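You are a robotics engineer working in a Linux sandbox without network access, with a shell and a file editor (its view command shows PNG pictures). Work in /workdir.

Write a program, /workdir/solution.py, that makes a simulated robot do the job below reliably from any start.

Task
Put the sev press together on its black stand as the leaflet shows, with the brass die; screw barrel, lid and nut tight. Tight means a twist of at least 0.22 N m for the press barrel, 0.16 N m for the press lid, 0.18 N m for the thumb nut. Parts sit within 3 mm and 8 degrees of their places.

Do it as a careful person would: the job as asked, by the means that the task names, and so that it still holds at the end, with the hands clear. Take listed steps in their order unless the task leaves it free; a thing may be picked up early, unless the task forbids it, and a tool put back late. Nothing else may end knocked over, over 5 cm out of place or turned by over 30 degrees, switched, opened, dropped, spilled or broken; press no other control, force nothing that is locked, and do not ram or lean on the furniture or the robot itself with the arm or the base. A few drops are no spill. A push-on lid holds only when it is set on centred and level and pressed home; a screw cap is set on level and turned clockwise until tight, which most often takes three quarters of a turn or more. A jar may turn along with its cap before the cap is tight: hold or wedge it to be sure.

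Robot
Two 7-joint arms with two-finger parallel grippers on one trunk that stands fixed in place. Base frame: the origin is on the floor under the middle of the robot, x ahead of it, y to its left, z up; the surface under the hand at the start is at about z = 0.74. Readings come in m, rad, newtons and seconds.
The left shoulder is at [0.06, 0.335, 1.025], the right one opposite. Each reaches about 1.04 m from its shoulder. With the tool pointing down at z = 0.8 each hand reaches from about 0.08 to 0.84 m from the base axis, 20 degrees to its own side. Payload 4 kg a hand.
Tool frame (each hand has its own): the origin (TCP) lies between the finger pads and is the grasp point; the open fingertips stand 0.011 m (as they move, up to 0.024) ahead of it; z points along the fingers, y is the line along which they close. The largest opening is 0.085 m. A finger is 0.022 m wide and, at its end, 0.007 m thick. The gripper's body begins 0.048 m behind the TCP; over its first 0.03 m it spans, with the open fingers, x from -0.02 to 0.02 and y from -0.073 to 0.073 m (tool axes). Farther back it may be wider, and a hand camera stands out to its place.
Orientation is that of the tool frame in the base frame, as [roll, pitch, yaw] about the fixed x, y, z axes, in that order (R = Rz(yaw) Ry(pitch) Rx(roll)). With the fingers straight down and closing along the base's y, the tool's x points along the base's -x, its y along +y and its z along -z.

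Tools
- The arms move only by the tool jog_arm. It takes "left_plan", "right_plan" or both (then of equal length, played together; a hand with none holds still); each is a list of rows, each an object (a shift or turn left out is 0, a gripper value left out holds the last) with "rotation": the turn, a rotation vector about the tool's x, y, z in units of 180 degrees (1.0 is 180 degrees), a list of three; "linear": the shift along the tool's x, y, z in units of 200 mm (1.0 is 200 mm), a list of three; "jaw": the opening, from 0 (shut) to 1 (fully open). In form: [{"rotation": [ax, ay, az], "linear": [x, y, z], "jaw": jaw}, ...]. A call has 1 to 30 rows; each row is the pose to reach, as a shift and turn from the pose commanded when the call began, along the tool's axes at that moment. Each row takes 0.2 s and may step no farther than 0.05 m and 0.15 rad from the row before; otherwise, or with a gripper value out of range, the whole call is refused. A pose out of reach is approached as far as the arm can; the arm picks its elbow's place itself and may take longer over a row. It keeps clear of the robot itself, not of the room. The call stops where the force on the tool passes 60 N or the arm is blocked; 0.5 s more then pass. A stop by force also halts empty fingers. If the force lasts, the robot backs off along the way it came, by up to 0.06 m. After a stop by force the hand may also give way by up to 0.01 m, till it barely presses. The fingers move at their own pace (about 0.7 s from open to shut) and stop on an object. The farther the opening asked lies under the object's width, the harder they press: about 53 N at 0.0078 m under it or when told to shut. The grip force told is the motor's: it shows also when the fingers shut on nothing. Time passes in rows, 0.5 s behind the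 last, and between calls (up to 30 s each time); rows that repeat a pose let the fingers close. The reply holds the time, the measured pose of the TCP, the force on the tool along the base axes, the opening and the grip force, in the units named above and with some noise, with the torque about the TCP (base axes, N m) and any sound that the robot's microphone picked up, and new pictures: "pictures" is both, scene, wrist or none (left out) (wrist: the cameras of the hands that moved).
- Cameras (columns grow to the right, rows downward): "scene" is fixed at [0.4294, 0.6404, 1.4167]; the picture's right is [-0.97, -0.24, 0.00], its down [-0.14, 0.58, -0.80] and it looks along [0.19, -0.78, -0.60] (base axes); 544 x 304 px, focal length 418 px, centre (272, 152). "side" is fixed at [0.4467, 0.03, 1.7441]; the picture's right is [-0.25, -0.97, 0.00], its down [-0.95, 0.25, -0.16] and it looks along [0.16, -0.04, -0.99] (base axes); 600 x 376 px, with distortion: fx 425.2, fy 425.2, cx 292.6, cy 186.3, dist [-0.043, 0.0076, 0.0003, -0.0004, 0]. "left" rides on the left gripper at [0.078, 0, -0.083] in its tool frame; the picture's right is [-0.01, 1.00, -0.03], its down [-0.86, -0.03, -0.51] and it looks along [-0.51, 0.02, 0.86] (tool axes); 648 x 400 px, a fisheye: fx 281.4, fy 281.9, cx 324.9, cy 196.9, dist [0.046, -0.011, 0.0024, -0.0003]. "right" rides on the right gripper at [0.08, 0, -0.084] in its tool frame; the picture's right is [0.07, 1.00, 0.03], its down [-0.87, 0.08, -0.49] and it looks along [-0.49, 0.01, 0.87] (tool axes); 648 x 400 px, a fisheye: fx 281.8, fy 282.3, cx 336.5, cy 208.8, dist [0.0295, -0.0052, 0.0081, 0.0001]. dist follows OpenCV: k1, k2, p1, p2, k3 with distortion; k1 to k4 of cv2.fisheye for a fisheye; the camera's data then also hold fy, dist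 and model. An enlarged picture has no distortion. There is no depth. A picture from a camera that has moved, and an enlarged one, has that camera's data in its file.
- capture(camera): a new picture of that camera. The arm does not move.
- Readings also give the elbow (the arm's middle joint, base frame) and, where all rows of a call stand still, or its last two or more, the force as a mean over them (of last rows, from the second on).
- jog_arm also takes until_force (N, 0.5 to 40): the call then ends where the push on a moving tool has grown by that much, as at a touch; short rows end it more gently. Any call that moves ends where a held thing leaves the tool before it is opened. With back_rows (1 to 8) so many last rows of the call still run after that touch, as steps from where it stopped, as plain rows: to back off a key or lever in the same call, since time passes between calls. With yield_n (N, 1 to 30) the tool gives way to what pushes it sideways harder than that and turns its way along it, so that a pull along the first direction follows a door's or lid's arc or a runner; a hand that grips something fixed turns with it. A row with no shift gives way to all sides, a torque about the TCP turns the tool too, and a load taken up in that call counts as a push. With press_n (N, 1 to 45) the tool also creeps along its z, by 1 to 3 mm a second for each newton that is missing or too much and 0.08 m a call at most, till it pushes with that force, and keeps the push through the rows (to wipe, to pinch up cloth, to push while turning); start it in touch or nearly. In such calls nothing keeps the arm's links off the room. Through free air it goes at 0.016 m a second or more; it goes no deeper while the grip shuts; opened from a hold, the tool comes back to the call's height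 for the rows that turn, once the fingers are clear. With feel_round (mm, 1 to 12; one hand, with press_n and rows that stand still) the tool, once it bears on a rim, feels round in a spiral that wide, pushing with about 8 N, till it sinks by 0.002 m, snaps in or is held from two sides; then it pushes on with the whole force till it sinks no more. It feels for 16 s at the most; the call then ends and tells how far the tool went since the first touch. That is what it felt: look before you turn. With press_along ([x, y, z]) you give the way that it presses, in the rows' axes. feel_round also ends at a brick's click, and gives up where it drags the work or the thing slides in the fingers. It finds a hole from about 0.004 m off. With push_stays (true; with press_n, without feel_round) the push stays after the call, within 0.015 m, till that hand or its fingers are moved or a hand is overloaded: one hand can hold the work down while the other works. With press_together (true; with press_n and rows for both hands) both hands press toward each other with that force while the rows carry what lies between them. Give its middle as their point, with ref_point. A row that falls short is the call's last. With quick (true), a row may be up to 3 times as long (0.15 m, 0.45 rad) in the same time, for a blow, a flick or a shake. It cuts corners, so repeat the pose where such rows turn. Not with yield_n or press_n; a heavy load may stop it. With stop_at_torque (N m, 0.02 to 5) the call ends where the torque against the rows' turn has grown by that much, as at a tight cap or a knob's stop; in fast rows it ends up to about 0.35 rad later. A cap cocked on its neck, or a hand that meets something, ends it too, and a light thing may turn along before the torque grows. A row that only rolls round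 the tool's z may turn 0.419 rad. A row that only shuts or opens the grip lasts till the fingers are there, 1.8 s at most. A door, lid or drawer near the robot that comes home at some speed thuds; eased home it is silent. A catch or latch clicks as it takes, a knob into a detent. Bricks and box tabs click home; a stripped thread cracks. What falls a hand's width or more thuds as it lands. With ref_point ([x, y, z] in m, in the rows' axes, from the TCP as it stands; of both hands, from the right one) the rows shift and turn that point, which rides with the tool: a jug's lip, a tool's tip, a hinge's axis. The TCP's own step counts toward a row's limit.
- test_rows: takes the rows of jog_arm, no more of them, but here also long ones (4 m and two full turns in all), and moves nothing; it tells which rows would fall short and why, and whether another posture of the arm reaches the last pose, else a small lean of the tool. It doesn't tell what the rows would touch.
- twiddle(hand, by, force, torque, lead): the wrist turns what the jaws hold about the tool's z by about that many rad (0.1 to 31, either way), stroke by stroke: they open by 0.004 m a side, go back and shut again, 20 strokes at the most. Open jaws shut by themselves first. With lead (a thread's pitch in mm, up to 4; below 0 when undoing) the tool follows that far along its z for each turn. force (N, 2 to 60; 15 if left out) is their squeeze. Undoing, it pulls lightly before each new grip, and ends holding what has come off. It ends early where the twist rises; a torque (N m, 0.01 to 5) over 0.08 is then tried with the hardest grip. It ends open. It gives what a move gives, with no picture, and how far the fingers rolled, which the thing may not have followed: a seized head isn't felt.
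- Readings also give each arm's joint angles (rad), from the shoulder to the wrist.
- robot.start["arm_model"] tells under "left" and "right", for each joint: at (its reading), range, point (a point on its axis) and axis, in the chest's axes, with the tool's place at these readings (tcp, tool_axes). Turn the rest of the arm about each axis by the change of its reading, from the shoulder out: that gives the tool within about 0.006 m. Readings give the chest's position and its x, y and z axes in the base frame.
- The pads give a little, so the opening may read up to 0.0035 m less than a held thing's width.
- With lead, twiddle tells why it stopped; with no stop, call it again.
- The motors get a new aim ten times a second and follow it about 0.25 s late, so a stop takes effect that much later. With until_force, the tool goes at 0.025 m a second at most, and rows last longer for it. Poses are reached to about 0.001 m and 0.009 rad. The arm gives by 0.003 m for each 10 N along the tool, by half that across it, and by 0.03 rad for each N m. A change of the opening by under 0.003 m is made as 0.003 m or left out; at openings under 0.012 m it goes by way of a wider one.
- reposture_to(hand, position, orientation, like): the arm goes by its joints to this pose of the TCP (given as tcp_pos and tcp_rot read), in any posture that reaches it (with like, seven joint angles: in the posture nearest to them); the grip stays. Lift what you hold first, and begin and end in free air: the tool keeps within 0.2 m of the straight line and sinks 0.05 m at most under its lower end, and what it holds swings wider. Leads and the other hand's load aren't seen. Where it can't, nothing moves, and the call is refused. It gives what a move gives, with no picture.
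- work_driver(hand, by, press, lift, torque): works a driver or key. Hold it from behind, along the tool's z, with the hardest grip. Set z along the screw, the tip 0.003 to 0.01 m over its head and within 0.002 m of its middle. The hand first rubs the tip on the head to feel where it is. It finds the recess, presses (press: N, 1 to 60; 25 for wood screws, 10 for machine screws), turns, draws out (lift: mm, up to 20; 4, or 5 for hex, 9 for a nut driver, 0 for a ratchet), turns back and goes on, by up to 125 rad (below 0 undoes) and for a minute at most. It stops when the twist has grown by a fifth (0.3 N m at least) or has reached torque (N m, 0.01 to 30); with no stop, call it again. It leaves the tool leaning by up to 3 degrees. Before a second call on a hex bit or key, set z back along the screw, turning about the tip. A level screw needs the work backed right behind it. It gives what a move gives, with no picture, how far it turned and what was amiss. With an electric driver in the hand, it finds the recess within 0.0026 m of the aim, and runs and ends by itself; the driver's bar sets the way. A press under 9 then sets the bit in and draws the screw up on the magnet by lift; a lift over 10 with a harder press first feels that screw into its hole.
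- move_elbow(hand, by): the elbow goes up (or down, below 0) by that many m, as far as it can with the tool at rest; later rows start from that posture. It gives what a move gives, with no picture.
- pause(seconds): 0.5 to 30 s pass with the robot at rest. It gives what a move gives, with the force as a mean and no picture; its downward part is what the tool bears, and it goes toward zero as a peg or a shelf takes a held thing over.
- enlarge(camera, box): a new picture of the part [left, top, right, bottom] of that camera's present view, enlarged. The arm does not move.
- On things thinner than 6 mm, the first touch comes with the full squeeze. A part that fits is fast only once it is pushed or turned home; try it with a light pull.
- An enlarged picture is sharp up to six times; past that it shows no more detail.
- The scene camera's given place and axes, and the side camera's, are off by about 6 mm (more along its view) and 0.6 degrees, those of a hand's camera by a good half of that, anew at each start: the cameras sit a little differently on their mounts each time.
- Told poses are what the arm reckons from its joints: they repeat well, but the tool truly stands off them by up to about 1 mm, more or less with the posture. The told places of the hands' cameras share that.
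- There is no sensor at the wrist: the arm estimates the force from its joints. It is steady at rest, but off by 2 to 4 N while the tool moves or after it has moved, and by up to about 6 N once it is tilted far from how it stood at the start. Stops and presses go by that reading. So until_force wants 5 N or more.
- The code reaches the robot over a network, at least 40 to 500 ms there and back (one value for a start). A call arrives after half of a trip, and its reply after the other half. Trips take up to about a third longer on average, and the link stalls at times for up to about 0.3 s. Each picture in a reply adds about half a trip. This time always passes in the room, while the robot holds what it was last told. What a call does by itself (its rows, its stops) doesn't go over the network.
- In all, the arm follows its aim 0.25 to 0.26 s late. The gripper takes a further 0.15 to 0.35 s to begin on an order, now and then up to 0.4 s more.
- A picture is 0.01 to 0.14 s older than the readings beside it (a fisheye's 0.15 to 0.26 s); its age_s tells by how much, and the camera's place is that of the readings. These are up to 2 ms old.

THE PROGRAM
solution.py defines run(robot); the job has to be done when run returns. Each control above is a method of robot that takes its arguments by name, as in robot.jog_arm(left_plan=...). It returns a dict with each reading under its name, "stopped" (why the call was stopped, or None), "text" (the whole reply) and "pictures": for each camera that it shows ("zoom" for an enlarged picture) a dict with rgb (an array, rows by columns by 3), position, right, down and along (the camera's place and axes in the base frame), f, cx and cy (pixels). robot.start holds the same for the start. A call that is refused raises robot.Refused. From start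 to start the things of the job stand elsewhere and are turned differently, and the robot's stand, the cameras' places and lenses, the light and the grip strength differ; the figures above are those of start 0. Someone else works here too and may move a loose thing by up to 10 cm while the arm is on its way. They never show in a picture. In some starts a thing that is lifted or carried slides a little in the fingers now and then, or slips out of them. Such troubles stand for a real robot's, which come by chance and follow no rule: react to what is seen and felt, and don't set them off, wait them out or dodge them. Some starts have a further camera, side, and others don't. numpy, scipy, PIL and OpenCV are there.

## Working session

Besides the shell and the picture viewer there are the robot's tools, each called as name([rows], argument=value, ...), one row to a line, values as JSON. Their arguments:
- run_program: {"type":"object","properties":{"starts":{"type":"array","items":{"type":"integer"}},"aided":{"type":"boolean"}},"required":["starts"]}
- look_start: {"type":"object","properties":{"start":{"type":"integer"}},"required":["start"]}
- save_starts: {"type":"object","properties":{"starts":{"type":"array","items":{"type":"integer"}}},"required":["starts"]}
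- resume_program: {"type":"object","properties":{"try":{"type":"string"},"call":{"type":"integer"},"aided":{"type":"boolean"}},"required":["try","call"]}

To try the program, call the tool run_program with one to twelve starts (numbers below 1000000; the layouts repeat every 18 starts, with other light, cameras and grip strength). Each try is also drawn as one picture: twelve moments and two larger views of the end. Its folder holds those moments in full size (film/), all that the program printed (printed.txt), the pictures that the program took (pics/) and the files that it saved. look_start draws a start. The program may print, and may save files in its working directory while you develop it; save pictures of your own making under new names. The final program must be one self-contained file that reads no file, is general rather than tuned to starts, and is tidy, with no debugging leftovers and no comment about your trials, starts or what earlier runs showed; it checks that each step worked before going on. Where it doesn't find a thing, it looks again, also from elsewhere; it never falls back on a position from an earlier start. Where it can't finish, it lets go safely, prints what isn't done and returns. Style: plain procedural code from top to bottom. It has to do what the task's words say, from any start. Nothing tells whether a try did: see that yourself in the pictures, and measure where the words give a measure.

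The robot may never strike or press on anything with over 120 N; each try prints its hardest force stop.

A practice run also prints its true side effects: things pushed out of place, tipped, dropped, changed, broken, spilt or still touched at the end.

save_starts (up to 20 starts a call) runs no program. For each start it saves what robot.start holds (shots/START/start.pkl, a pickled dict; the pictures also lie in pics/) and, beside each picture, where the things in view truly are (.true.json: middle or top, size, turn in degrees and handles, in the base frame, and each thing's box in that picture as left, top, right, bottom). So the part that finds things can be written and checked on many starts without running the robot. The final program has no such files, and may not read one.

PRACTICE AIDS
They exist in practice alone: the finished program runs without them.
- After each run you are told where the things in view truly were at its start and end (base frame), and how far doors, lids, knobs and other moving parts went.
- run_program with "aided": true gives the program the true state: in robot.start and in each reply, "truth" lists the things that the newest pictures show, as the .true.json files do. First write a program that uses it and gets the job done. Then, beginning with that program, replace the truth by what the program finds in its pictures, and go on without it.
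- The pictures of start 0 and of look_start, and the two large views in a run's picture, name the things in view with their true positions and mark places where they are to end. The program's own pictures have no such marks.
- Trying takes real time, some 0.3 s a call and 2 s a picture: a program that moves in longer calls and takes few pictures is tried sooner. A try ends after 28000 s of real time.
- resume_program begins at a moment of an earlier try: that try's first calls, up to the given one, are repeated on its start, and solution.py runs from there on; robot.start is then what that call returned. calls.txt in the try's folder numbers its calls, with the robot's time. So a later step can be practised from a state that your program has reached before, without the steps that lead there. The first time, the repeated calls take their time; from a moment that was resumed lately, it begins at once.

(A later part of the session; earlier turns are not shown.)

```bash
cd /workdir && ls -la . src exp tools runs | head -120 && cat src/a_motion.py
```

```text
.:
total 64
drwxr-xr-x  9 agent agent  4096 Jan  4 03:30 .
drwxr-xr-x 22 root  root   4096 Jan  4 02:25 ..
drwxr-xr-x  2 agent agent  4096 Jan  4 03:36 exp
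drwxr-xr-x  2 agent agent  4096 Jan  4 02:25 pics
drwxr-xr-x 39 agent agent  4096 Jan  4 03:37 runs
drwxr-xr-x 32 agent agent  4096 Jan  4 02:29 shots
-rw-r--r--  1 agent agent 25440 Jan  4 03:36 solution.py
drwxr-xr-x  2 agent agent  4096 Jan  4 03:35 src
drwxr-xr-x  3 agent agent  4096 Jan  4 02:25 start0
drwxr-xr-x  2 agent agent  4096 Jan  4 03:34 tools

exp:
total 72
drwxr-xr-x 2 agent agent 4096 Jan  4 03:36 .
drwxr-xr-x 9 agent agent 4096 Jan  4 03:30 ..
-rw-r--r-- 1 agent agent 8457 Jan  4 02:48 base.py
-rw-r--r-- 1 agent agent 2346 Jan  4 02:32 e1.py
-rw-r--r-- 1 agent agent 1761 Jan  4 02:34 e2.py
-rw-r--r-- 1 agent agent  956 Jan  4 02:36 e3.py
-rw-r--r-- 1 agent agent 1659 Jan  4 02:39 e4.py
-rw-r--r-- 1 agent agent  915 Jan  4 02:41 e5.py
-rw-r--r-- 1 agent agent  596 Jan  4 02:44 e6.py
-rw-r--r-- 1 agent agent  745 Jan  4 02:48 e7.py
-rw-r--r-- 1 agent agent 1014 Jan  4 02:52 e8.py
-rw-r--r-- 1 agent agent  760 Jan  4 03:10 e9.py
-rw-r--r-- 1 agent agent  395 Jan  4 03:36 log.py
-rw-r--r-- 1 agent agent 1363 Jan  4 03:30 s1.py
-rw-r--r-- 1 agent agent 1616 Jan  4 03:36 s2.py
-rw-r--r-- 1 agent agent 1532 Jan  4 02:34 vis.py

runs:
total 156
drwxr-xr-x 39 agent agent 4096 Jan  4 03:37 .
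drwxr-xr-x  9 agent agent 4096 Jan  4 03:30 ..
drwxr-xr-x  4 agent agent 4096 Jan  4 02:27 002_start0
drwxr-xr-x  4 agent agent 4096 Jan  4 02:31 004_start0
drwxr-xr-x  4 agent agent 4096 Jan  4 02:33 005_start0
drwxr-xr-x  4 agent agent 4096 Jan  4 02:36 006_start0
drwxr-xr-x  4 agent agent 4096 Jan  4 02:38 007_start0
drwxr-xr-x  4 agent agent 4096 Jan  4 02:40 008_start0
drwxr-xr-x  4 agent agent 4096 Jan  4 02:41 009_start0
drwxr-xr-x  4 agent agent 4096 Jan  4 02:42 010_start0
drwxr-xr-x  4 agent agent 4096 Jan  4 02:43 011_start0
drwxr-xr-x  4 agent agent 4096 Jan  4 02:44 012_start0
drwxr-xr-x  4 agent agent 4096 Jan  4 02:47 013_start0
drwxr-xr-x  4 agent agent 4096 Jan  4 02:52 014_start0
drwxr-xr-x  4 agent agent 4096 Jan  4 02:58 015_start0
drwxr-xr-x  4 agent agent 4096 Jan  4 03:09 016_start0
drwxr-xr-x  4 agent agent 4096 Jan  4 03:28 017_start0
drwxr-xr-x  4 agent agent 4096 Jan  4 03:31 018_start0
drwxr-xr-x  4 agent agent 4096 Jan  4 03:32 018_start1
drwxr-xr-x  4 agent agent 4096 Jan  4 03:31 018_start10
drwxr-xr-x  4 agent agent 4096 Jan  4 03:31 018_start11
drwxr-xr-x  4 agent agent 4096 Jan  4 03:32 018_start2
drwxr-xr-x  4 agent agent 4096 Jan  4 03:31 018_start3
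drwxr-xr-x  4 agent agent 4096 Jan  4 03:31 018_start4
drwxr-xr-x  4 agent agent 4096 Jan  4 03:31 018_start5
drwxr-xr-x  4 agent agent 4096 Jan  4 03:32 018_start6
drwxr-xr-x  4 agent agent 4096 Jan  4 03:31 018_start7
drwxr-xr-x  4 agent agent 4096 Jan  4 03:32 018_start8
drwxr-xr-x  4 agent agent 4096 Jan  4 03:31 018_start9
drwxr-xr-x  4 agent agent 4096 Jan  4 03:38 019_start12
drwxr-xr-x  4 agent agent 4096 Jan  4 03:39 019_start13
drwxr-xr-x  4 agent agent 4096 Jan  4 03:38 019_start14
drwxr-xr-x  4 agent agent 4096 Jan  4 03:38 019_start15
drwxr-xr-x  4 agent agent 4096 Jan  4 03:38 019_start16
drwxr-xr-x  4 agent agent 4096 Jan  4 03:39 019_start17
drwxr-xr-x  4 agent agent 4096 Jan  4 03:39 019_start20
drwxr-xr-x  4 agent agent 4096 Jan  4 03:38 019_start21
drwxr-xr-x  4 agent agent 4096 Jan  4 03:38 019_start22
drwxr-xr-x  4 agent agent 4096 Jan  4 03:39 019_start23

src:
total 48
drwxr-xr-x 2 agent agent 4096 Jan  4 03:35 .
drwxr-xr-x 9 agent agent 4096 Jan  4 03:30 ..
-rw-r--r-- 1 agent agent 5382 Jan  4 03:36 a_motion.py
-rw-r--r-- 1 agent agent 4683 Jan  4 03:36 b_vision.py
-rw-r--r-- 1 agent agent 8320 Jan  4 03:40 c_shapes.py
-rw-r--r-- 1 agent agent 2054 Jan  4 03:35 d_room.py
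-rw-r--r-- 1 agent agent 4623 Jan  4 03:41 e_find.py

tools:
total 28
drwxr-xr-x 2 agent agent 4096 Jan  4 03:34 .
drwxr-xr-x 9 agent agent 4096 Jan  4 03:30 ..
-rw-r--r-- 1 agent agent  924 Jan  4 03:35 dev.py
-rw-r--r-- 1 agent agent  652 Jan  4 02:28 mont.py
-rw-r--r-- 1 agent agent  851 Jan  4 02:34 sheet.py
-rw-r--r-- 1 agent agent  986 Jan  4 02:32 stands.pkl
-rw-r--r-- 1 agent agent  263 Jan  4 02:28 truth.py
"""Puts the sev press together on its stand, working from the pictures of the two hand cameras."""
from types import SimpleNamespace

import cv2
import numpy as np
from scipy import ndimage
from scipy.optimize import least_squares
from scipy.spatial.transform import Rotation

UP = np.array([0.0, 0.0, 1.0])
HANDS = ("left", "right")
OTHER = {"left": "right", "right": "left"}
SIDE = {"left": 1.0, "right": -1.0}
FULL_GAP = 0.085
WRIST_BACK = 0.31      # from the TCP back to the wrist joint
ARM_REACH = 0.722      # from the shoulder to the wrist joint, with a reserve

S = SimpleNamespace()  # the robot, its last readings and all that has been found out so far


class Trouble(Exception):
    """A step did not go as planned."""


# ---------------------------------------------------------------- poses and moves
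# A pose is [x, y, z, heading, lean]: the fingers close along a level line, the camera stands
# on the side of the heading, and the fingers swing toward that side by the lean.

def wrap(angle):
    return (angle + np.pi) % (2 * np.pi) - np.pi


def toward(heading):
    return np.array([np.cos(heading), np.sin(heading), 0.0])


def spin(angle):
    return Rotation.from_rotvec(UP * angle).as_matrix()


def axes(heading, lean):
    ahead = toward(heading)
    x = ahead * np.cos(lean) + UP * np.sin(lean)
    z = ahead * np.sin(lean) - UP * np.cos(lean)
    return np.column_stack([x, np.cross(z, x), z])


def raised(pose, by):
    return pose + np.array([0, 0, by, 0, 0])


def bearing(hand, point):
    return np.arctan2(point[1] - S.shoulder[hand][1], point[0] - S.shoulder[hand][0])


def tool(hand):
    """The measured place and axes of a tool."""
    turn = Rotation.from_euler("xyz", S.read[hand + "_tcp_rot"])
    return np.array(S.read[hand + "_tcp_pos"]), turn.as_matrix()


def pose_of(hand):
    """The pose that a hand was last sent to."""
    place, turn = S.aim[hand]
    out = bearing(hand, place)
    heading = out + wrap(np.arctan2(turn[0, 1], -turn[1, 1]) - out)
    return np.r_[place, heading, np.arctan2(turn[2, 0], -turn[2, 2])]


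def call(name, **arguments):
    reply = getattr(S.robot, name)(**arguments)
    if "left_tcp_pos" in reply:
        S.read = reply
    return reply


def steps(start, poses, step=0.045, turn=0.14):
    """Cuts the way through some poses into pieces that are short enough for rows."""
    out = []
    for pose in poses:
        change = pose - start
        count = int(max(np.linalg.norm(change[:3]) / step, np.linalg.norm(change[3:]) / turn) - 1e-6) + 1
        out += [start + change * (k + 1) / count for k in range(count)]
        start = pose
    return out


def rows_for(hand, poses, gap=None):
    place, turn = S.aim[hand]
    rows = []
    for pose in poses:
        rotation = Rotation.from_matrix(turn.T @ axes(*pose[3:])).as_rotvec()
        rows.append({"linear": (turn.T @ (pose[:3] - place) / 0.2).tolist(), "rotation": (rotation / np.pi).tolist()})
        if gap is not None:
            rows[-1]["jaw"] = float(np.clip(gap / FULL_GAP, 0, 1))
    return rows


def play(ways, gap=None, **options):
    """Plays lists of row poses, one for each hand that moves, and ends at the first stop."""
    count = max(len(way) for way in ways.values())
    for first in range(0, count, 30):
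        last = min(first + 30, count)
        parts = {hand: [way[min(k, len(way) - 1)] for k in range(first, last)] for hand, way in ways.items()}
        plans = {hand + "_plan": rows_for(hand, part, gap) for hand, part in parts.items()}
        reply = call("jog_arm", **plans, **{**options, **({"pictures": "none"} if last < count else {})})
        for hand, part in parts.items():
            S.aim[hand] = (part[-1][:3], axes(*part[-1][3:]))
            if reply["stopped"] or "press_n" in options:
                S.aim[hand] = tool(hand)
        if reply["stopped"]:
            break
    return reply


def move(hand, *poses, gap=None, step=0.045, turn=0.14, **options):
    return play({hand: steps(pose_of(hand), poses, step, turn)}, gap, **options)


def gap_of(hand):
    return S.read[hand + "_finger_gap"]


def grip(hand, gap):
    call("jog_arm", **{hand + "_plan": [{"jaw": float(np.clip(gap / FULL_GAP, 0, 1))}]})
    return gap_of(hand)


def stretch(hand, pose):
    """How far the wrist joint is from the shoulder."""
    return np.linalg.norm(pose[:3] - axes(*pose[3:])[:, 2] * WRIST_BACK - S.shoulder[hand])


def within_reach(hand, pose):
    """The pose, drawn toward the shoulder as far as needed."""
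    pose = pose.copy()
    for _ in range(100):
        if stretch(hand, pose) > ARM_REACH:
            pose[:3] -= 0.004 * toward(bearing(hand, pose))
    return pose


def begin(robot):
    S.robot, S.read = robot, robot.start
    chest = np.array(robot.start["chest position"])
    S.shoulder = {hand: chest + robot.start["arm_model"][hand]["point"][1] for hand in HANDS}
    S.aim = {hand: tool(hand) for hand in HANDS}
    S.mount = {hand: np.zeros(6) for hand in HANDS}
    S.wide = {}
    S.table = 0.74


def rest_pose(hand):
    return np.array([0.42, SIDE[hand] * 0.33, 1.06, 0, 0.3])


def straighten(hand):
    pose = rest_pose(hand)
    call("reposture_to", hand=hand, position=pose[:3].tolist(), like=[0, 0.2, -0.3, 1.6, 0, 1.1, 0],
         orientation=Rotation.from_matrix(axes(*pose[3:])).as_euler("xyz").tolist())
    S.aim[hand] = (pose[:3], axes(*pose[3:]))
```

```bash
cd /workdir && cat src/b_vision.py src/c_shapes.py
```

```text
# ---------------------------------------------------------------- pictures

def mounted(view, mount):
    """The place and axes of a view's camera, with a shift and turn on its bracket."""
    turn = view.tool[1]
    twist = turn @ Rotation.from_rotvec(mount[3:]).as_matrix() @ turn.T
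    return view.told_eye + turn @ mount[:3], twist @ view.told_axes


def make_view(hand, picture, held_at, gap):
    view = SimpleNamespace(hand=hand, lens=picture, rgb=np.asarray(picture["rgb"]), tool=held_at)
    view.told_eye = np.array(picture["position"], float)
    view.told_axes = np.column_stack([picture[key] for key in ("right", "down", "along")])
    view.eye, view.axes = mounted(view, S.mount[hand])
    view.tone = np.log(view.rgb.astype(np.float32) + 12)
    smooth = cv2.GaussianBlur(view.tone, (0, 0), 0.7 if "model" in picture else 1.2)
    view.du = cv2.Sobel(smooth, -1, 1, 0) / 8
    view.dv = cv2.Sobel(smooth, -1, 0, 1) / 8
    uu, vv, uv = (view.du ** 2).sum(2), (view.dv ** 2).sum(2), (view.du * view.dv).sum(2)
    view.slope = np.sqrt(uu + vv)
    view.grain = max(float(np.percentile(view.slope, 25)), 0.002)
    view.edges = {0: np.dstack([uu - vv, 2 * uv]) / (uu + vv + (5 * view.grain) ** 2)[..., None]}
    view.clear = np.ones_like(view.slope)
    for box in finger_boxes(gap):
        corners = project(view, held_at[0] + box_points(-box[0], *box, 0.02) @ held_at[1].T)
        cv2.fillConvexPoly(view.clear, cv2.convexHull(np.clip(corners, -9000, 9000).astype(np.int32)), 0)
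    return view


def project(view, points, camera=None):
    eye, turn = camera or (view.eye, view.axes)
    lens = view.lens
    local = (points - eye) @ turn
    if lens.get("model") == "fisheye":
        off = np.hypot(local[..., 0], local[..., 1]) + 1e-12
        angle = np.arctan2(off, local[..., 2])
        scale = angle * np.polyval([*lens["dist"][::-1], 1], angle ** 2) / off
    else:
        scale = 1 / np.maximum(local[..., 2], 1e-4)
    focal = np.array([lens["f"], lens.get("fy", lens["f"])])
    return local[..., :2] * scale[..., None] * focal + [lens["cx"] - 0.5, lens["cy"] - 0.5]


def read_at(image, pixels, outside=0.0):
    """An image's values at a two-dimensional array of pixel places."""
    return cv2.remap(image, pixels.astype(np.float32), None, cv2.INTER_LINEAR,
                     borderMode=cv2.BORDER_CONSTANT, borderValue=(outside,) * 4)


def disc(radius):
    span = np.arange(-int(radius), int(radius) + 1)
    return (np.hypot(*np.meshgrid(span, span)) <= radius).astype(np.uint8)


def mark_table(view):
    """Finds the bare table in a wide view, and every pixel's colour as against the table's."""
    calm = (cv2.GaussianBlur(view.slope, (0, 0), 0.8) < 2.5 * view.grain + 0.012).astype(np.uint8)
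    calm[view.rgb.max(2) < 25] = 0
    count, labels, stats, _ = cv2.connectedComponentsWithStats(cv2.erode(calm, disc(3)), connectivity=4)
    height, width = calm.shape
    middle = np.bincount(labels[:height * 3 // 4, width // 4:width * 3 // 4].ravel(), minlength=count)
    core = (labels == 1 + middle[1:].argmax()).astype(np.uint8)
    small = cv2.resize(np.dstack([view.tone, np.ones_like(view.slope)]) * core[..., None], None,
                       fx=0.25, fy=0.25, interpolation=cv2.INTER_AREA)
    spread = sum(cv2.GaussianBlur(small, (0, 0), size) * share for size, share in ((2, 1), (6, 0.03), (40, 0.001)))
    ground = cv2.resize(spread[..., :3] / (spread[..., 3:] + 1e-12), (width, height))
    red, green, blue = cv2.split(cv2.GaussianBlur(view.tone, (0, 0), 0.6) - ground)
    view.colour = np.dstack([(red + green + blue) / 3, red - green, green - blue])
    view.bare = cv2.dilate(core, disc(4.5)).astype(np.float32)


def wide_view(hand, reply):
    S.wide[hand] = make_view(hand, reply["pictures"][hand], tool(hand), gap_of(hand))
    return S.wide[hand]


def close_view(hand, point, radius):
    """An enlarged picture of what lies round a point."""
    wide, (place, turn) = S.wide[hand], tool(hand)
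    as_then = wide.tool[0] + wide.tool[1] @ turn.T @ (point - place)
    half = min(radius / np.linalg.norm(as_then - wide.eye) * wide.lens["f"], 190)
    middle = np.clip(project(wide, as_then), half, np.array(wide.rgb.shape[1::-1]) - half)
    reply = call("enlarge", camera=hand, box=[int(value) for value in np.r_[middle - half, middle + half]])
    return make_view(hand, reply["pictures"]["zoom"], tool(hand), gap_of(hand))


def viewpoint(hand, eye, heading, lean):
    """The pose that brings a hand's camera to a place, or near it."""
    wide = S.wide[hand]
    on_tool = wide.tool[1].T @ (wide.eye - wide.tool[0])
    return within_reach(hand, np.r_[eye - axes(heading, lean) @ on_tool, heading, lean])


# ---------------------------------------------------------------- shapes, and fitting them to pictures
# Round things are given by their section: (radius, height above the foot) in mm.

SECTIONS = {
    "neck": [(19, 0), (26.4, 3)],
    "die": [(0, 0), (22.5, 0), (22.5, 11), (19.5, 11), (19.5, 3), (0, 3)],
    "ring": [(23.5, 0), (27, 0), (27, 8), (23.5, 8)],
    "barrel": [(28, 0), (31, 0), (31, 24), (25.5, 28), (25.5, 119), (22.5, 119), (22.5, 19), (28, 19)],
    "plunger": [(0, 0), (21.5, 0), (21.5, 10), (6, 10), (6, 125), (4, 127), (4, 155), (3, 156), (0, 156)],
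    "stud": [(0, 143), (4, 143), (4, 155), (3, 156), (0, 156)],
    "lid": [(26, 0), (29.5, 0), (29.5, 18), (6.8, 18), (6.8, 12), (26, 12)],
    "buffer": [(7.5, 0), (13, 0), (13, 14), (7.5, 14)],
    "washer": [(4.75, 0), (12, 0), (12, 2), (4.75, 2)],
    "nut": [(4.5, 0), (13.7, 0), (13.7, 12), (4.5, 12)],
}
# Other things are given by chains of straight edges, in mm. The pads are in the tool's frame.
CHAINS = {
    "handle": [[(60, 11, 14), (-60, 11, 14), (-60, -11, 14), (60, -11, 14), (60, 11, 14)],
               [(4.7, 4.7, 18), (-4.7, 4.7, 18), (-4.7, -4.7, 18), (4.7, -4.7, 18), (4.7, 4.7, 18)]],
    "plate": [[(54, 69, 8), (-54, 69, 8), (-54, -69, 8), (54, -69, 8), (54, 69, 8)]],
    "pads": [[(11, side * 42.5, -26.5), (11, side * 49.5, -26.5), (11, side * 49.5, 11), (11, side * 42.5, 11),
              (-11, side * 42.5, 11), (-11, side * 42.5, -26.5)] for side in (1, -1)],
}
NECK = 0.079   # from the table up to the ledge in the neck
LOOSE = [0.004, 0.004, 0.004, 0.001, 0.001, 0.05]


def height_of(name):
    return max(corner[-1] for corner in SECTIONS.get(name) or CHAINS[name][-1]) / 1000


def outline(name, eye):
    """Points on those edges of a thing that show from the eye, and the edges' directions (its own frame)."""
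    points, directions = [], []
    for chain in CHAINS.get(name, []):
        for start, end in zip(np.array(chain[:-1]) / 1000, np.array(chain[1:]) / 1000):
            share = np.linspace(0.15, 0.85, 10 + int(np.linalg.norm(end - start) / 0.005))[:, None]
            points.append(start + share * (end - start))
            directions.append((end - start) / np.linalg.norm(end - start) + 0 * share)
    if points:
        return np.vstack(points), np.vstack(directions)
    section = np.array(SECTIONS[name]) / 1000
    for (radius, height), (next_radius, next_height) in zip(section, np.roll(section, -1, 0)):
        if radius == 0:
            continue
        angle = np.linspace(0, 2 * np.pi, 24 + int(radius * 1200), endpoint=False)
        points.append(np.column_stack([radius * np.cos(angle), radius * np.sin(angle), height + 0 * angle]))
        directions.append(np.column_stack([-np.sin(angle), np.cos(angle), 0 * angle]))
        if radius == next_radius and next_height > height + 0.01 and np.hypot(*eye[:2]) > max(2 * radius, 0.3 * abs(eye[2])):
            for sign in (1, -1):
                side = toward(np.arctan2(eye[1], eye[0]) + sign * np.arccos(radius / np.hypot(*eye[:2])))
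                heights = np.arange(height + 0.002, next_height - 0.001, 0.003)[:, None]
                points.append(radius * side + heights * UP)
                directions.append(UP + 0 * heights)
    points, directions = np.vstack(points), np.vstack(directions)
    solid = cv2.fillPoly(np.zeros((900, 200), np.uint8), [np.round(section * 5000 + [0, 50]).astype(np.int32)], 255)
    rays = (eye - points) / np.linalg.norm(eye - points, axis=1)[:, None]
    ways = points[:, None] + rays[:, None] * np.arange(0.001, 0.12, 0.001)[:, None]
    cells = np.dstack([np.hypot(ways[..., 0], ways[..., 1]), ways[..., 2]]) * 5000 + [0, 50]
    shown = read_at(cv2.erode(solid, None), cells).max(1) < 128
    return points[shown], directions[shown]


def outline_in(view, name, place, turn):
    """A thing's outline in a view: points in its own frame, their pixels, and the edges' normals there."""
    own, directions = outline(name, turn.T @ (view.eye - place))
    pixels = project(view, place + own @ turn.T)
    along = project(view, place + (own + directions * 1e-4) @ turn.T) - pixels
    normals = along[:, ::-1] * [1, -1] / (np.linalg.norm(along, axis=1)[:, None] + 1e-12)
    clear = read_at(view.clear, pixels[None])[0] > 0.5
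    return own[clear], pixels[clear], normals[clear]


def edge_scores(view, name, place, turn, shifts, blur=0.0):
    """How well a thing's outline lies on the edges of a view (0 to 1), for each of some shifts."""
    own, _, normals = outline_in(view, name, place, turn)
    if len(own) < 12:
        return np.zeros(len(shifts))
    size = round(blur * view.lens["f"] / np.linalg.norm(place - view.eye))
    if size not in view.edges:
        view.edges[size] = cv2.GaussianBlur(view.edges[0], (0, 0), size)
    seen = read_at(view.edges[size], project(view, place + own @ turn.T + np.asarray(shifts)[:, None]))
    doubled = np.column_stack([normals[:, 0] ** 2 - normals[:, 1] ** 2, 2 * normals[:, 0] * normals[:, 1]])
    return (seen * doubled).sum(2).mean(1)


def level_shifts(reach, spacing):
    ticks = np.arange(-round(reach / spacing), round(reach / spacing) + 1) * spacing
    return np.array([[x, y, 0] for x in ticks for y in ticks if np.hypot(x, y) <= reach * 1.01])


def nearest_edges(view, name, place, turn, window):
    """For each point of an outline, the strongest edge close by: point, pixel, normal and weight (1/px)."""
    own, pixels, normals = outline_in(view, name, place, turn)
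    if not len(own):
        return own, pixels, normals, np.zeros(0)
    per_metre = view.lens["f"] / np.linalg.norm(place + own @ turn.T - view.eye, axis=1)
    share = np.linspace(-1, 1, 41)
    probes = pixels[:, None] + normals[:, None] * (np.maximum(window * per_metre, 1.5)[:, None] * share)[..., None]
    across = read_at(view.du, probes) * normals[:, None, :1] + read_at(view.dv, probes) * normals[:, None, 1:]
    strength = np.linalg.norm(across, axis=2) / view.grain
    peaks = (strength == ndimage.maximum_filter1d(strength, 3, axis=1)) & (abs(share) < 1)
    merit = peaks * strength / (strength + 8) * np.exp(-share ** 2)
    rows, best = np.arange(len(own)), merit.argmax(1)
    weights = np.clip((strength * peaks)[rows, best] / 6 - 0.3, 0, 1)
    return own, probes[rows, best], normals, weights / np.maximum(per_metre * window / 4, 0.3)


def fit_shape(views, name, place, turn, slack, windows=(0.002, 0.001, 0.0006)):
    """Fits a thing's place and axes to the edges; slack is how far each shift and turn may well be off."""
    middle = UP * height_of(name) / 2

    def moved(change):
        new_turn = Rotation.from_rotvec(change[3:] * slack[3:]).as_matrix() @ turn
        return place + change[:3] * slack[:3] + (turn - new_turn) @ middle, new_turn

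    def misfit(change, found):
        new_place, new_turn = moved(change)
        return np.concatenate([((project(view, new_place + own @ new_turn.T) - pixels) * normals).sum(1) * weights
                               for view, (own, pixels, normals, weights) in zip(views, found)] + [change] * 4)

    change = np.zeros(6)
    for window in windows:
        found = [nearest_edges(view, name, *moved(change), window) for view in views]
        change = least_squares(misfit, change, loss="cauchy", args=(found,), max_nfev=15).x
    score = np.mean([edge_scores(view, name, *moved(change), [np.zeros(3)]) for view in views])
    return (*moved(change), score)


def locate(views, name, place, turn, reach, slack, twists=(0,), depth=0.0):
    """Searches round a place for a thing and fits it. Returns its place, its axes and the fit's score."""
    spacing = max(reach / 10, 0.0004)
    sight = (views[0].eye - place) / np.linalg.norm(views[0].eye - place)
    shifts = np.vstack([level_shifts(reach, spacing) + sight * rise for rise in np.arange(-depth, depth + 1e-6, 0.004)])
    middle = turn[:, 2] * height_of(name) / 2
    tries = [(place + middle - spin(twist) @ middle, spin(twist) @ turn) for twist in twists]
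    scores = np.array([sum(edge_scores(view, name, *start, shifts, spacing / 2) for view in views) for start in tries])
    which, shift = np.unravel_index(scores.argmax(), scores.shape)
    return fit_shape(views, name, tries[which][0] + shifts[shift], tries[which][1], np.array(slack),
                     (spacing + 0.0008, 0.001, 0.0006))
```

```bash
cd /workdir && cat src/d_room.py src/e_find.py tools/dev.py exp/log.py exp/s2.py; cat /tmp/t4.py
```

```text
# ---------------------------------------------------------------- room for the hands

def tip(gap):
    """How far the fingertips stand ahead of the TCP."""
    return np.interp(gap, [0, 0.025, 0.045, 0.06, 0.07, 0.085], [0.024, 0.0233, 0.0214, 0.0184, 0.0158, 0.0105])


def finger_boxes(gap):
    """Boxes round the fingers and the palm: half the width in x, then the ranges of y and z."""
    end, inner = tip(gap), gap / 2
    boxes = [(0.011, inner, inner + 0.007, end - 0.038, end),
             (0.008, inner + 0.007, inner + 0.015, end - 0.045, end - 0.018),
             (0.019, inner + 0.002, inner + 0.031, end - 0.062, end - 0.042),
             (0.019, inner * 0.6, inner * 0.5 + 0.05, -0.062, end - 0.062),
             (0.02, 0, 0.064 + gap * 0.1, -0.085, -0.052)]
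    return boxes + [(x, -y1, -y0, z0, z1) for x, y0, y1, z0, z1 in boxes]


def box_points(x0, x1, y0, y1, z0, z1, spacing):
    ticks = [np.linspace(low, high, int((high - low) / spacing) + 2) for low, high in ((x0, x1), (y0, y1), (z0, z1))]
    points = np.stack(np.meshgrid(*ticks, indexing="ij"), -1)
    skin = np.ones(points.shape[:3], bool)
    skin[1:-1, 1:-1, 1:-1] = False
    return points[skin]


def tube_points(radius, z0, z1, spacing):
    angle, z = np.meshgrid(np.arange(0, 2 * np.pi, spacing / radius), np.linspace(z0, z1, int((z1 - z0) / spacing) + 2))
    return np.stack([radius * np.cos(angle), radius * np.sin(angle), z], -1).reshape(-1, 3)


def hand_points(gap):
    """Points on the fingers, the wrist and the cameras, in the tool's frame."""
    fingers = [box_points(-box[0], *box, 0.009 if box[4] > -0.01 else 0.016) for box in finger_boxes(gap)]
    return np.vstack(fingers + [tube_points(0.041, -0.14, -0.08, 0.02), tube_points(0.048, -0.36, -0.14, 0.03),
                                box_points(0.066, 0.105, -0.018, 0.018, -0.118, -0.075, 0.02),
                                box_points(-0.061, -0.04, -0.03, 0.03, -0.125, -0.074, 0.02),
                                box_points(0.04, 0.085, -0.047, 0.047, -0.19, -0.135, 0.03)])


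# ---------------------------------------------------------------- finding things

CELL = 0.002
CORNER = np.array([0.1, -0.7])
GRID = np.dstack([*np.meshgrid(CORNER[0] + CELL * np.arange(520), CORNER[1] + CELL * np.arange(760), indexing="ij"),
                  np.zeros((520, 760))])


def survey(shift=(0.0, 0.0)):
    """Both hands look down on the table from four places each."""
    views = []
    for x, y in ((0.48, 0.39), (0.69, 0.38), (0.69, 0.17), (0.48, 0.17)):
        ways = {}
        for hand, across in zip(HANDS, (y, y - 0.42)):
            pose = np.array([x + shift[0], across + shift[1], S.table + 0.31, 0, 0.4])
            ways[hand] = steps(pose_of(hand), [pose, pose])
        reply = play(ways, FULL_GAP, pictures="wrist")
        if reply["stopped"]:
            raise Trouble("the arms were stopped while looking: " + reply["stopped"])
        views += [wide_view(hand, reply) for hand in HANDS]
    for view in views:
        mark_table(view)
    return views


def from_above(views, rate, height):
    """A map of the table with a rating of the colours seen at some height, steep views counting most."""
    total, weights = 0, 1e-9
    points = GRID + UP * (S.table + height)
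    for view in views:
        pixels = project(view, points)
        steep = (view.eye[2] - points[..., 2]) / np.linalg.norm(view.eye - points, axis=2)
        weight = read_at(view.clear, pixels) * steep ** 12
        total, weights = total + weight * read_at(rate(view), pixels), weights + weight
    return (total / weights).astype(np.float32)


def peaks(image, apart, count):
    """The places of the highest peaks of a map."""
    rows, columns = np.nonzero((image == cv2.dilate(image, disc(apart / CELL))) & (image > 0.02))
    order = np.argsort(-image[rows, columns])[:count]
    return GRID[rows[order], columns[order]] + UP * S.table


def steepest(views, point, count):
    """The views that look most nearly straight down on a point, with no finger in the way."""
    patch = point + level_shifts(0.02, 0.01)[None]
    clear = [view for view in views if read_at(view.clear, project(view, patch)).mean() > 0.9]
    return sorted(clear, key=lambda view: np.linalg.norm(view.eye - point))[:count]


def ramp(value, low, high):
    return np.clip((value - low) / (high - low), 0, 1)


def black(view):
    light, red, yellow = cv2.split(view.colour)
    return ramp(light, -0.3, -0.55) * ramp(np.hypot(red, yellow), 0.35, 0.2)


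def find_stand(views):
    """The middle of the stand's neck and the heading of the stand's long side, or None."""
    dark = from_above(views, black, 0.008)
    rating = 1.8 * cv2.blur(dark, (55, 55)) - 1.8 * cv2.blur(dark, (95, 95))
    found = []
    for spot in peaks(rating, 0.06, 3):
        near = steepest(views, spot + UP * NECK, 4)
        if len(near) > 1:
            found += [locate(near, "neck", spot + UP * (NECK + rise), np.eye(3), 0.018, LOOSE) + (near,)
                      for rise in (-0.012, -0.006, 0, 0.006, 0.012)]
    if not found:
        return None
    neck, _, score, near = max(found, key=lambda fit: fit[2])
    _, turn, plate_score = locate(near, "plate", neck - UP * NECK, np.eye(3), 0.01, LOOSE, np.arange(-1.57, 1.57, 0.04))
    note("stand", neck, score, plate_score)
    return (neck, np.arctan2(turn[1, 1], turn[0, 1])) if min(score, plate_score) > 0.3 else None


def fit_mount(pad_view, neck_views, neck):
    """How a camera really sits on its hand, and where the neck is for that arm."""
    still = [0.004, 0.004, 0.01, 0.003, 0.003, 0.003]
    pad_view.clear[:] = 1
    fit = locate([pad_view], "pads", *pad_view.tool, 0.012, still, depth=0.02)
    found = [(pad_view, nearest_edges(pad_view, "pads", *fit[:2], 0.0006))] if fit[2] > 0.4 else []
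    for view in neck_views:
        fit = locate([view], "neck", neck, np.eye(3), 0.014, still, depth=0.024)
        if fit[2] > 0.6:
            found.append((view, nearest_edges(view, "neck", *fit[:2], 0.0006)))
    if len(found) < 4:
        return None
    slack = np.array([0.004, 0.003, 0.006, 0.006, 0.006, 0.006])

    def misfit(values):
        out = [values[:6]]
        for view, (own, pixels, normals, weights) in found:
            points = view.tool[0] + own @ view.tool[1].T if view is pad_view else neck + values[6:] / 1000 + own
            off = project(view, points, mounted(view, values[:6] * slack)) - pixels
            out.append((off * normals).sum(1) * weights * (0.5 if view is pad_view else 0.25))
        return np.concatenate(out)

    values = least_squares(misfit, np.zeros(9), loss="soft_l1").x
    return values[:6] * slack, neck + values[6:] / 1000
import sys,pickle,glob,time; sys.path.insert(0,'/workdir/tools')
from truth import *
from sheet import sheet
for f in sorted(glob.glob('/workdir/src/[a-y]_*.py')): exec(compile(open(f).read(),f,'exec'))
np.set_printoptions(precision=2,suppress=True,linewidth=200)
S.mount={h:np.zeros(6) for h in HANDS}
S.shoulder={h:np.array([.06,SIDE[h]*.33,1.025]) for h in HANDS}
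def colimg(c): return np.clip(128*np.exp(np.dstack([c[...,0]+(2*c[...,1]+c[...,2])/3,c[...,0]+(c[...,2]-c[...,1])/3,c[...,0]-(c[...,1]+2*c[...,2])/3])),0,255).astype('u1')
def V(c): return make_view(c.get('hand') or c['cam'],c,c['tool'],c.get('gap',.085))
def draw(v,name,place,turn,im=None,col=(0,255,0)):
    im=(v.rgb**.7*5.3).clip(0,255).astype('u1') if im is None else im
    for q in outline_in(v,name,place,turn)[1]: cv2.circle(im,tuple(np.round(q*16).astype(int).tolist()),20,col,-1,cv2.LINE_AA,4)
    return im
I3=np.eye(3)
def note(*a): print(*a)
import pickle,time
LOG=[]; TXT=[]
def note(*a): TXT.append(' '.join(str(np.round(x,4)) if isinstance(x,(np.ndarray,float,np.floating)) else str(x) for x in a))
def keep(v,tag,**kw):
    c=dict(v.lens); c.update(hand=v.hand,tool=v.tool,gap=gap_of(v.hand),tag=tag,**kw); LOG.append(c); return v
def dump():
    pickle.dump(LOG,open('log.pkl','wb')); open('log.txt','w').write('\n'.join(TXT)+'\n')
def run(robot):
    t0=time.time(); begin(robot)
    for h in HANDS: straighten(h)
    vs=survey(); T={t['name']:t for t in robot.start['truth']}
    for v in vs: keep(v,'survey')
    neck,a=find_stand(vs)
    for h in HANDS:
        move(OTHER[h],rest_pose(OTHER[h]))
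        for g in (.085,.03):
            grip(h,g); p,R=tool(h); keep(close_view(h,p+R[:,2]*.005,g/2+.018),'finger')
        b=bearing(h,neck)
        for dh,lean,d,off in ((-1.5,.3,.25,0),(-.7,.7,.25,-.03),(0,.5,.33,0),(0,0.1,.24,0.0),(.7,.7,.25,-.03),(1.5,.3,.25,0)):
            P=viewpoint(h,neck+UP*d+toward(b+dh)*off,b+dh,lean); r=move(h,P,P,gap=.085)
            note(h,(tool(h)[0]-P[:3])*1e3,r[h+'_joint angles']); keep(close_view(h,neck,.042),'neck')
        if np.hypot(*(np.array(T['press plunger']['centre'])-neck)[:2])>.2:
            for dh,lean,d,off in ((1.0,.2,.17,0.03),(0,.7,.17,-.02),(0,0.15,.16,0.04),(-1.0,.2,.17,0.03)):
                P=viewpoint(h,neck+UP*d+toward(b+dh)*off,b+dh,lean); r=move(h,P,P); keep(close_view(h,neck,.04),'neck')
            move(h,raised(P,.1))
            for n in ('fine sev die','sealing ring','press barrel','press plunger','press lid','rubber buffer','press handle','steel washer','thumb nut'):
                C=np.array(T[n]['centre'])
                if (C[1]>0)!=(h=='left') or int(C[0]*1e3)%2: continue
                b=bearing(h,C); d=.32
                for lean,off in ((.6,0),(.8,-.15)):
                    P=viewpoint(h,C*[1,1,0]+UP*(.74+d)+toward(b)*off,b,lean); move(h,P,P); keep(close_view(h,C,max(T[n]['size'])*.5+.012),n,truth=T[n])
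    dump(); print(round(time.time()-t0))
exec(open('tools/dev.py').read())
from scipy.sparse import lil_matrix
D0=pickle.load(open('/tmp/cal1.pkl','rb'))
def setg(g):
    y0,y1,e,b,cx,cz,w,r0,r1,h1=g
    CHAINS['pads']=[c for s in (1,-1) for c in ([(w,s*y0,b),(w,s*y1,b),(w,s*y1,e)],[(cx,s*y0,cz),(cx,s*y1,cz)],[(w,s*y0,e),(-w,s*y0,e),(-w,s*y0,b)])]
    SECTIONS['neck']=[(r0,0),(r1,h1)]
g=np.array([42.6,50,11.2,-26,10.1,10.3,11,19,26.4,3])
data=[]
for s in (12,13,14,15,16,17,20,21,22,23):
    L=pickle.load(open(f'runs/019_start{s}/log.pkl','rb')); tz=truth(s)['press lid']['foot_top_z'][0]
    for h in HANDS: data.append((s,h,tz,[V(c) for c in L if c['tag']=='finger' and c['hand']==h][0],[V(c) for c in L if c['tag']=='neck' and c['hand']==h]))
for it in range(3):
    setg(g); A=np.zeros((10,10)); B=np.zeros(10)
    for s,h,tz,F,N in data:
        for v in N+[F]: v.eye,v.axes=mounted(v,np.zeros(6))
        m,P=fit_mount(F,N,D0[s,h][1])
        for v in N+[F]: v.eye,v.axes=mounted(v,m)
        ob=[(F,'pads',nearest_edges(F,'pads',*F.tool,.0008))]+[(v,'neck',nearest_edges(v,'neck',fit_shape([v],'neck',P,I3,np.array([.002,.002,.003,1e-4,1e-4,1e-4]))[0],I3,.0006)) for v in N]
        ob=[o for o in ob if len(o[2][0])==len(outline(o[1],UP)[0])]
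        def res(x):
            setg(g+x[9:]); O={n:outline(n,UP)[0] for n in('pads','neck')}; setg(g)
            return np.concatenate([((project(v,v.tool[0]+O[n]@v.tool[1].T if n=='pads' else P+x[6:9]*1e-3+O[n],mounted(v,m+x[:6]*1e-3))-u)*nr).sum(1)*w*(.5 if n=='pads' else .25) for v,n,(o,u,nr,w) in ob]+[(m*1e3+x[:6])/[4,3,6,6,6,6],[((P[2]-tz-.079)*1e3+x[8])/.6]])
        r=res(np.zeros(19)); J=np.array([(res(e*1e-5)-r)/1e-5 for e in np.eye(19)]).T; w=(1+r**2*4)**-.5; J*=w[:,None]; r2=r*w
        Q=np.linalg.qr(J[:,:9])[0]; Jg=J[:,9:]-Q@(Q.T@J[:,9:]); A+=Jg.T@Jg; B+=Jg.T@r2
        if it==2:
            for v in N+[F]: v.eye,v.axes=mounted(v,np.zeros(6))
            m6,P6=fit_mount(F,N[:6],D0[s,h][1])
            print(s,h[0],m*1e3,(P-UP*(tz+.079))*1e3,np.median(abs(r[:140])).round(2),np.median(abs(r[140:])).round(2),(m6-m)*1e3,(P6-P)*1e3)
    g=g-np.linalg.solve(A+np.eye(10)*3,B); print(g)
```

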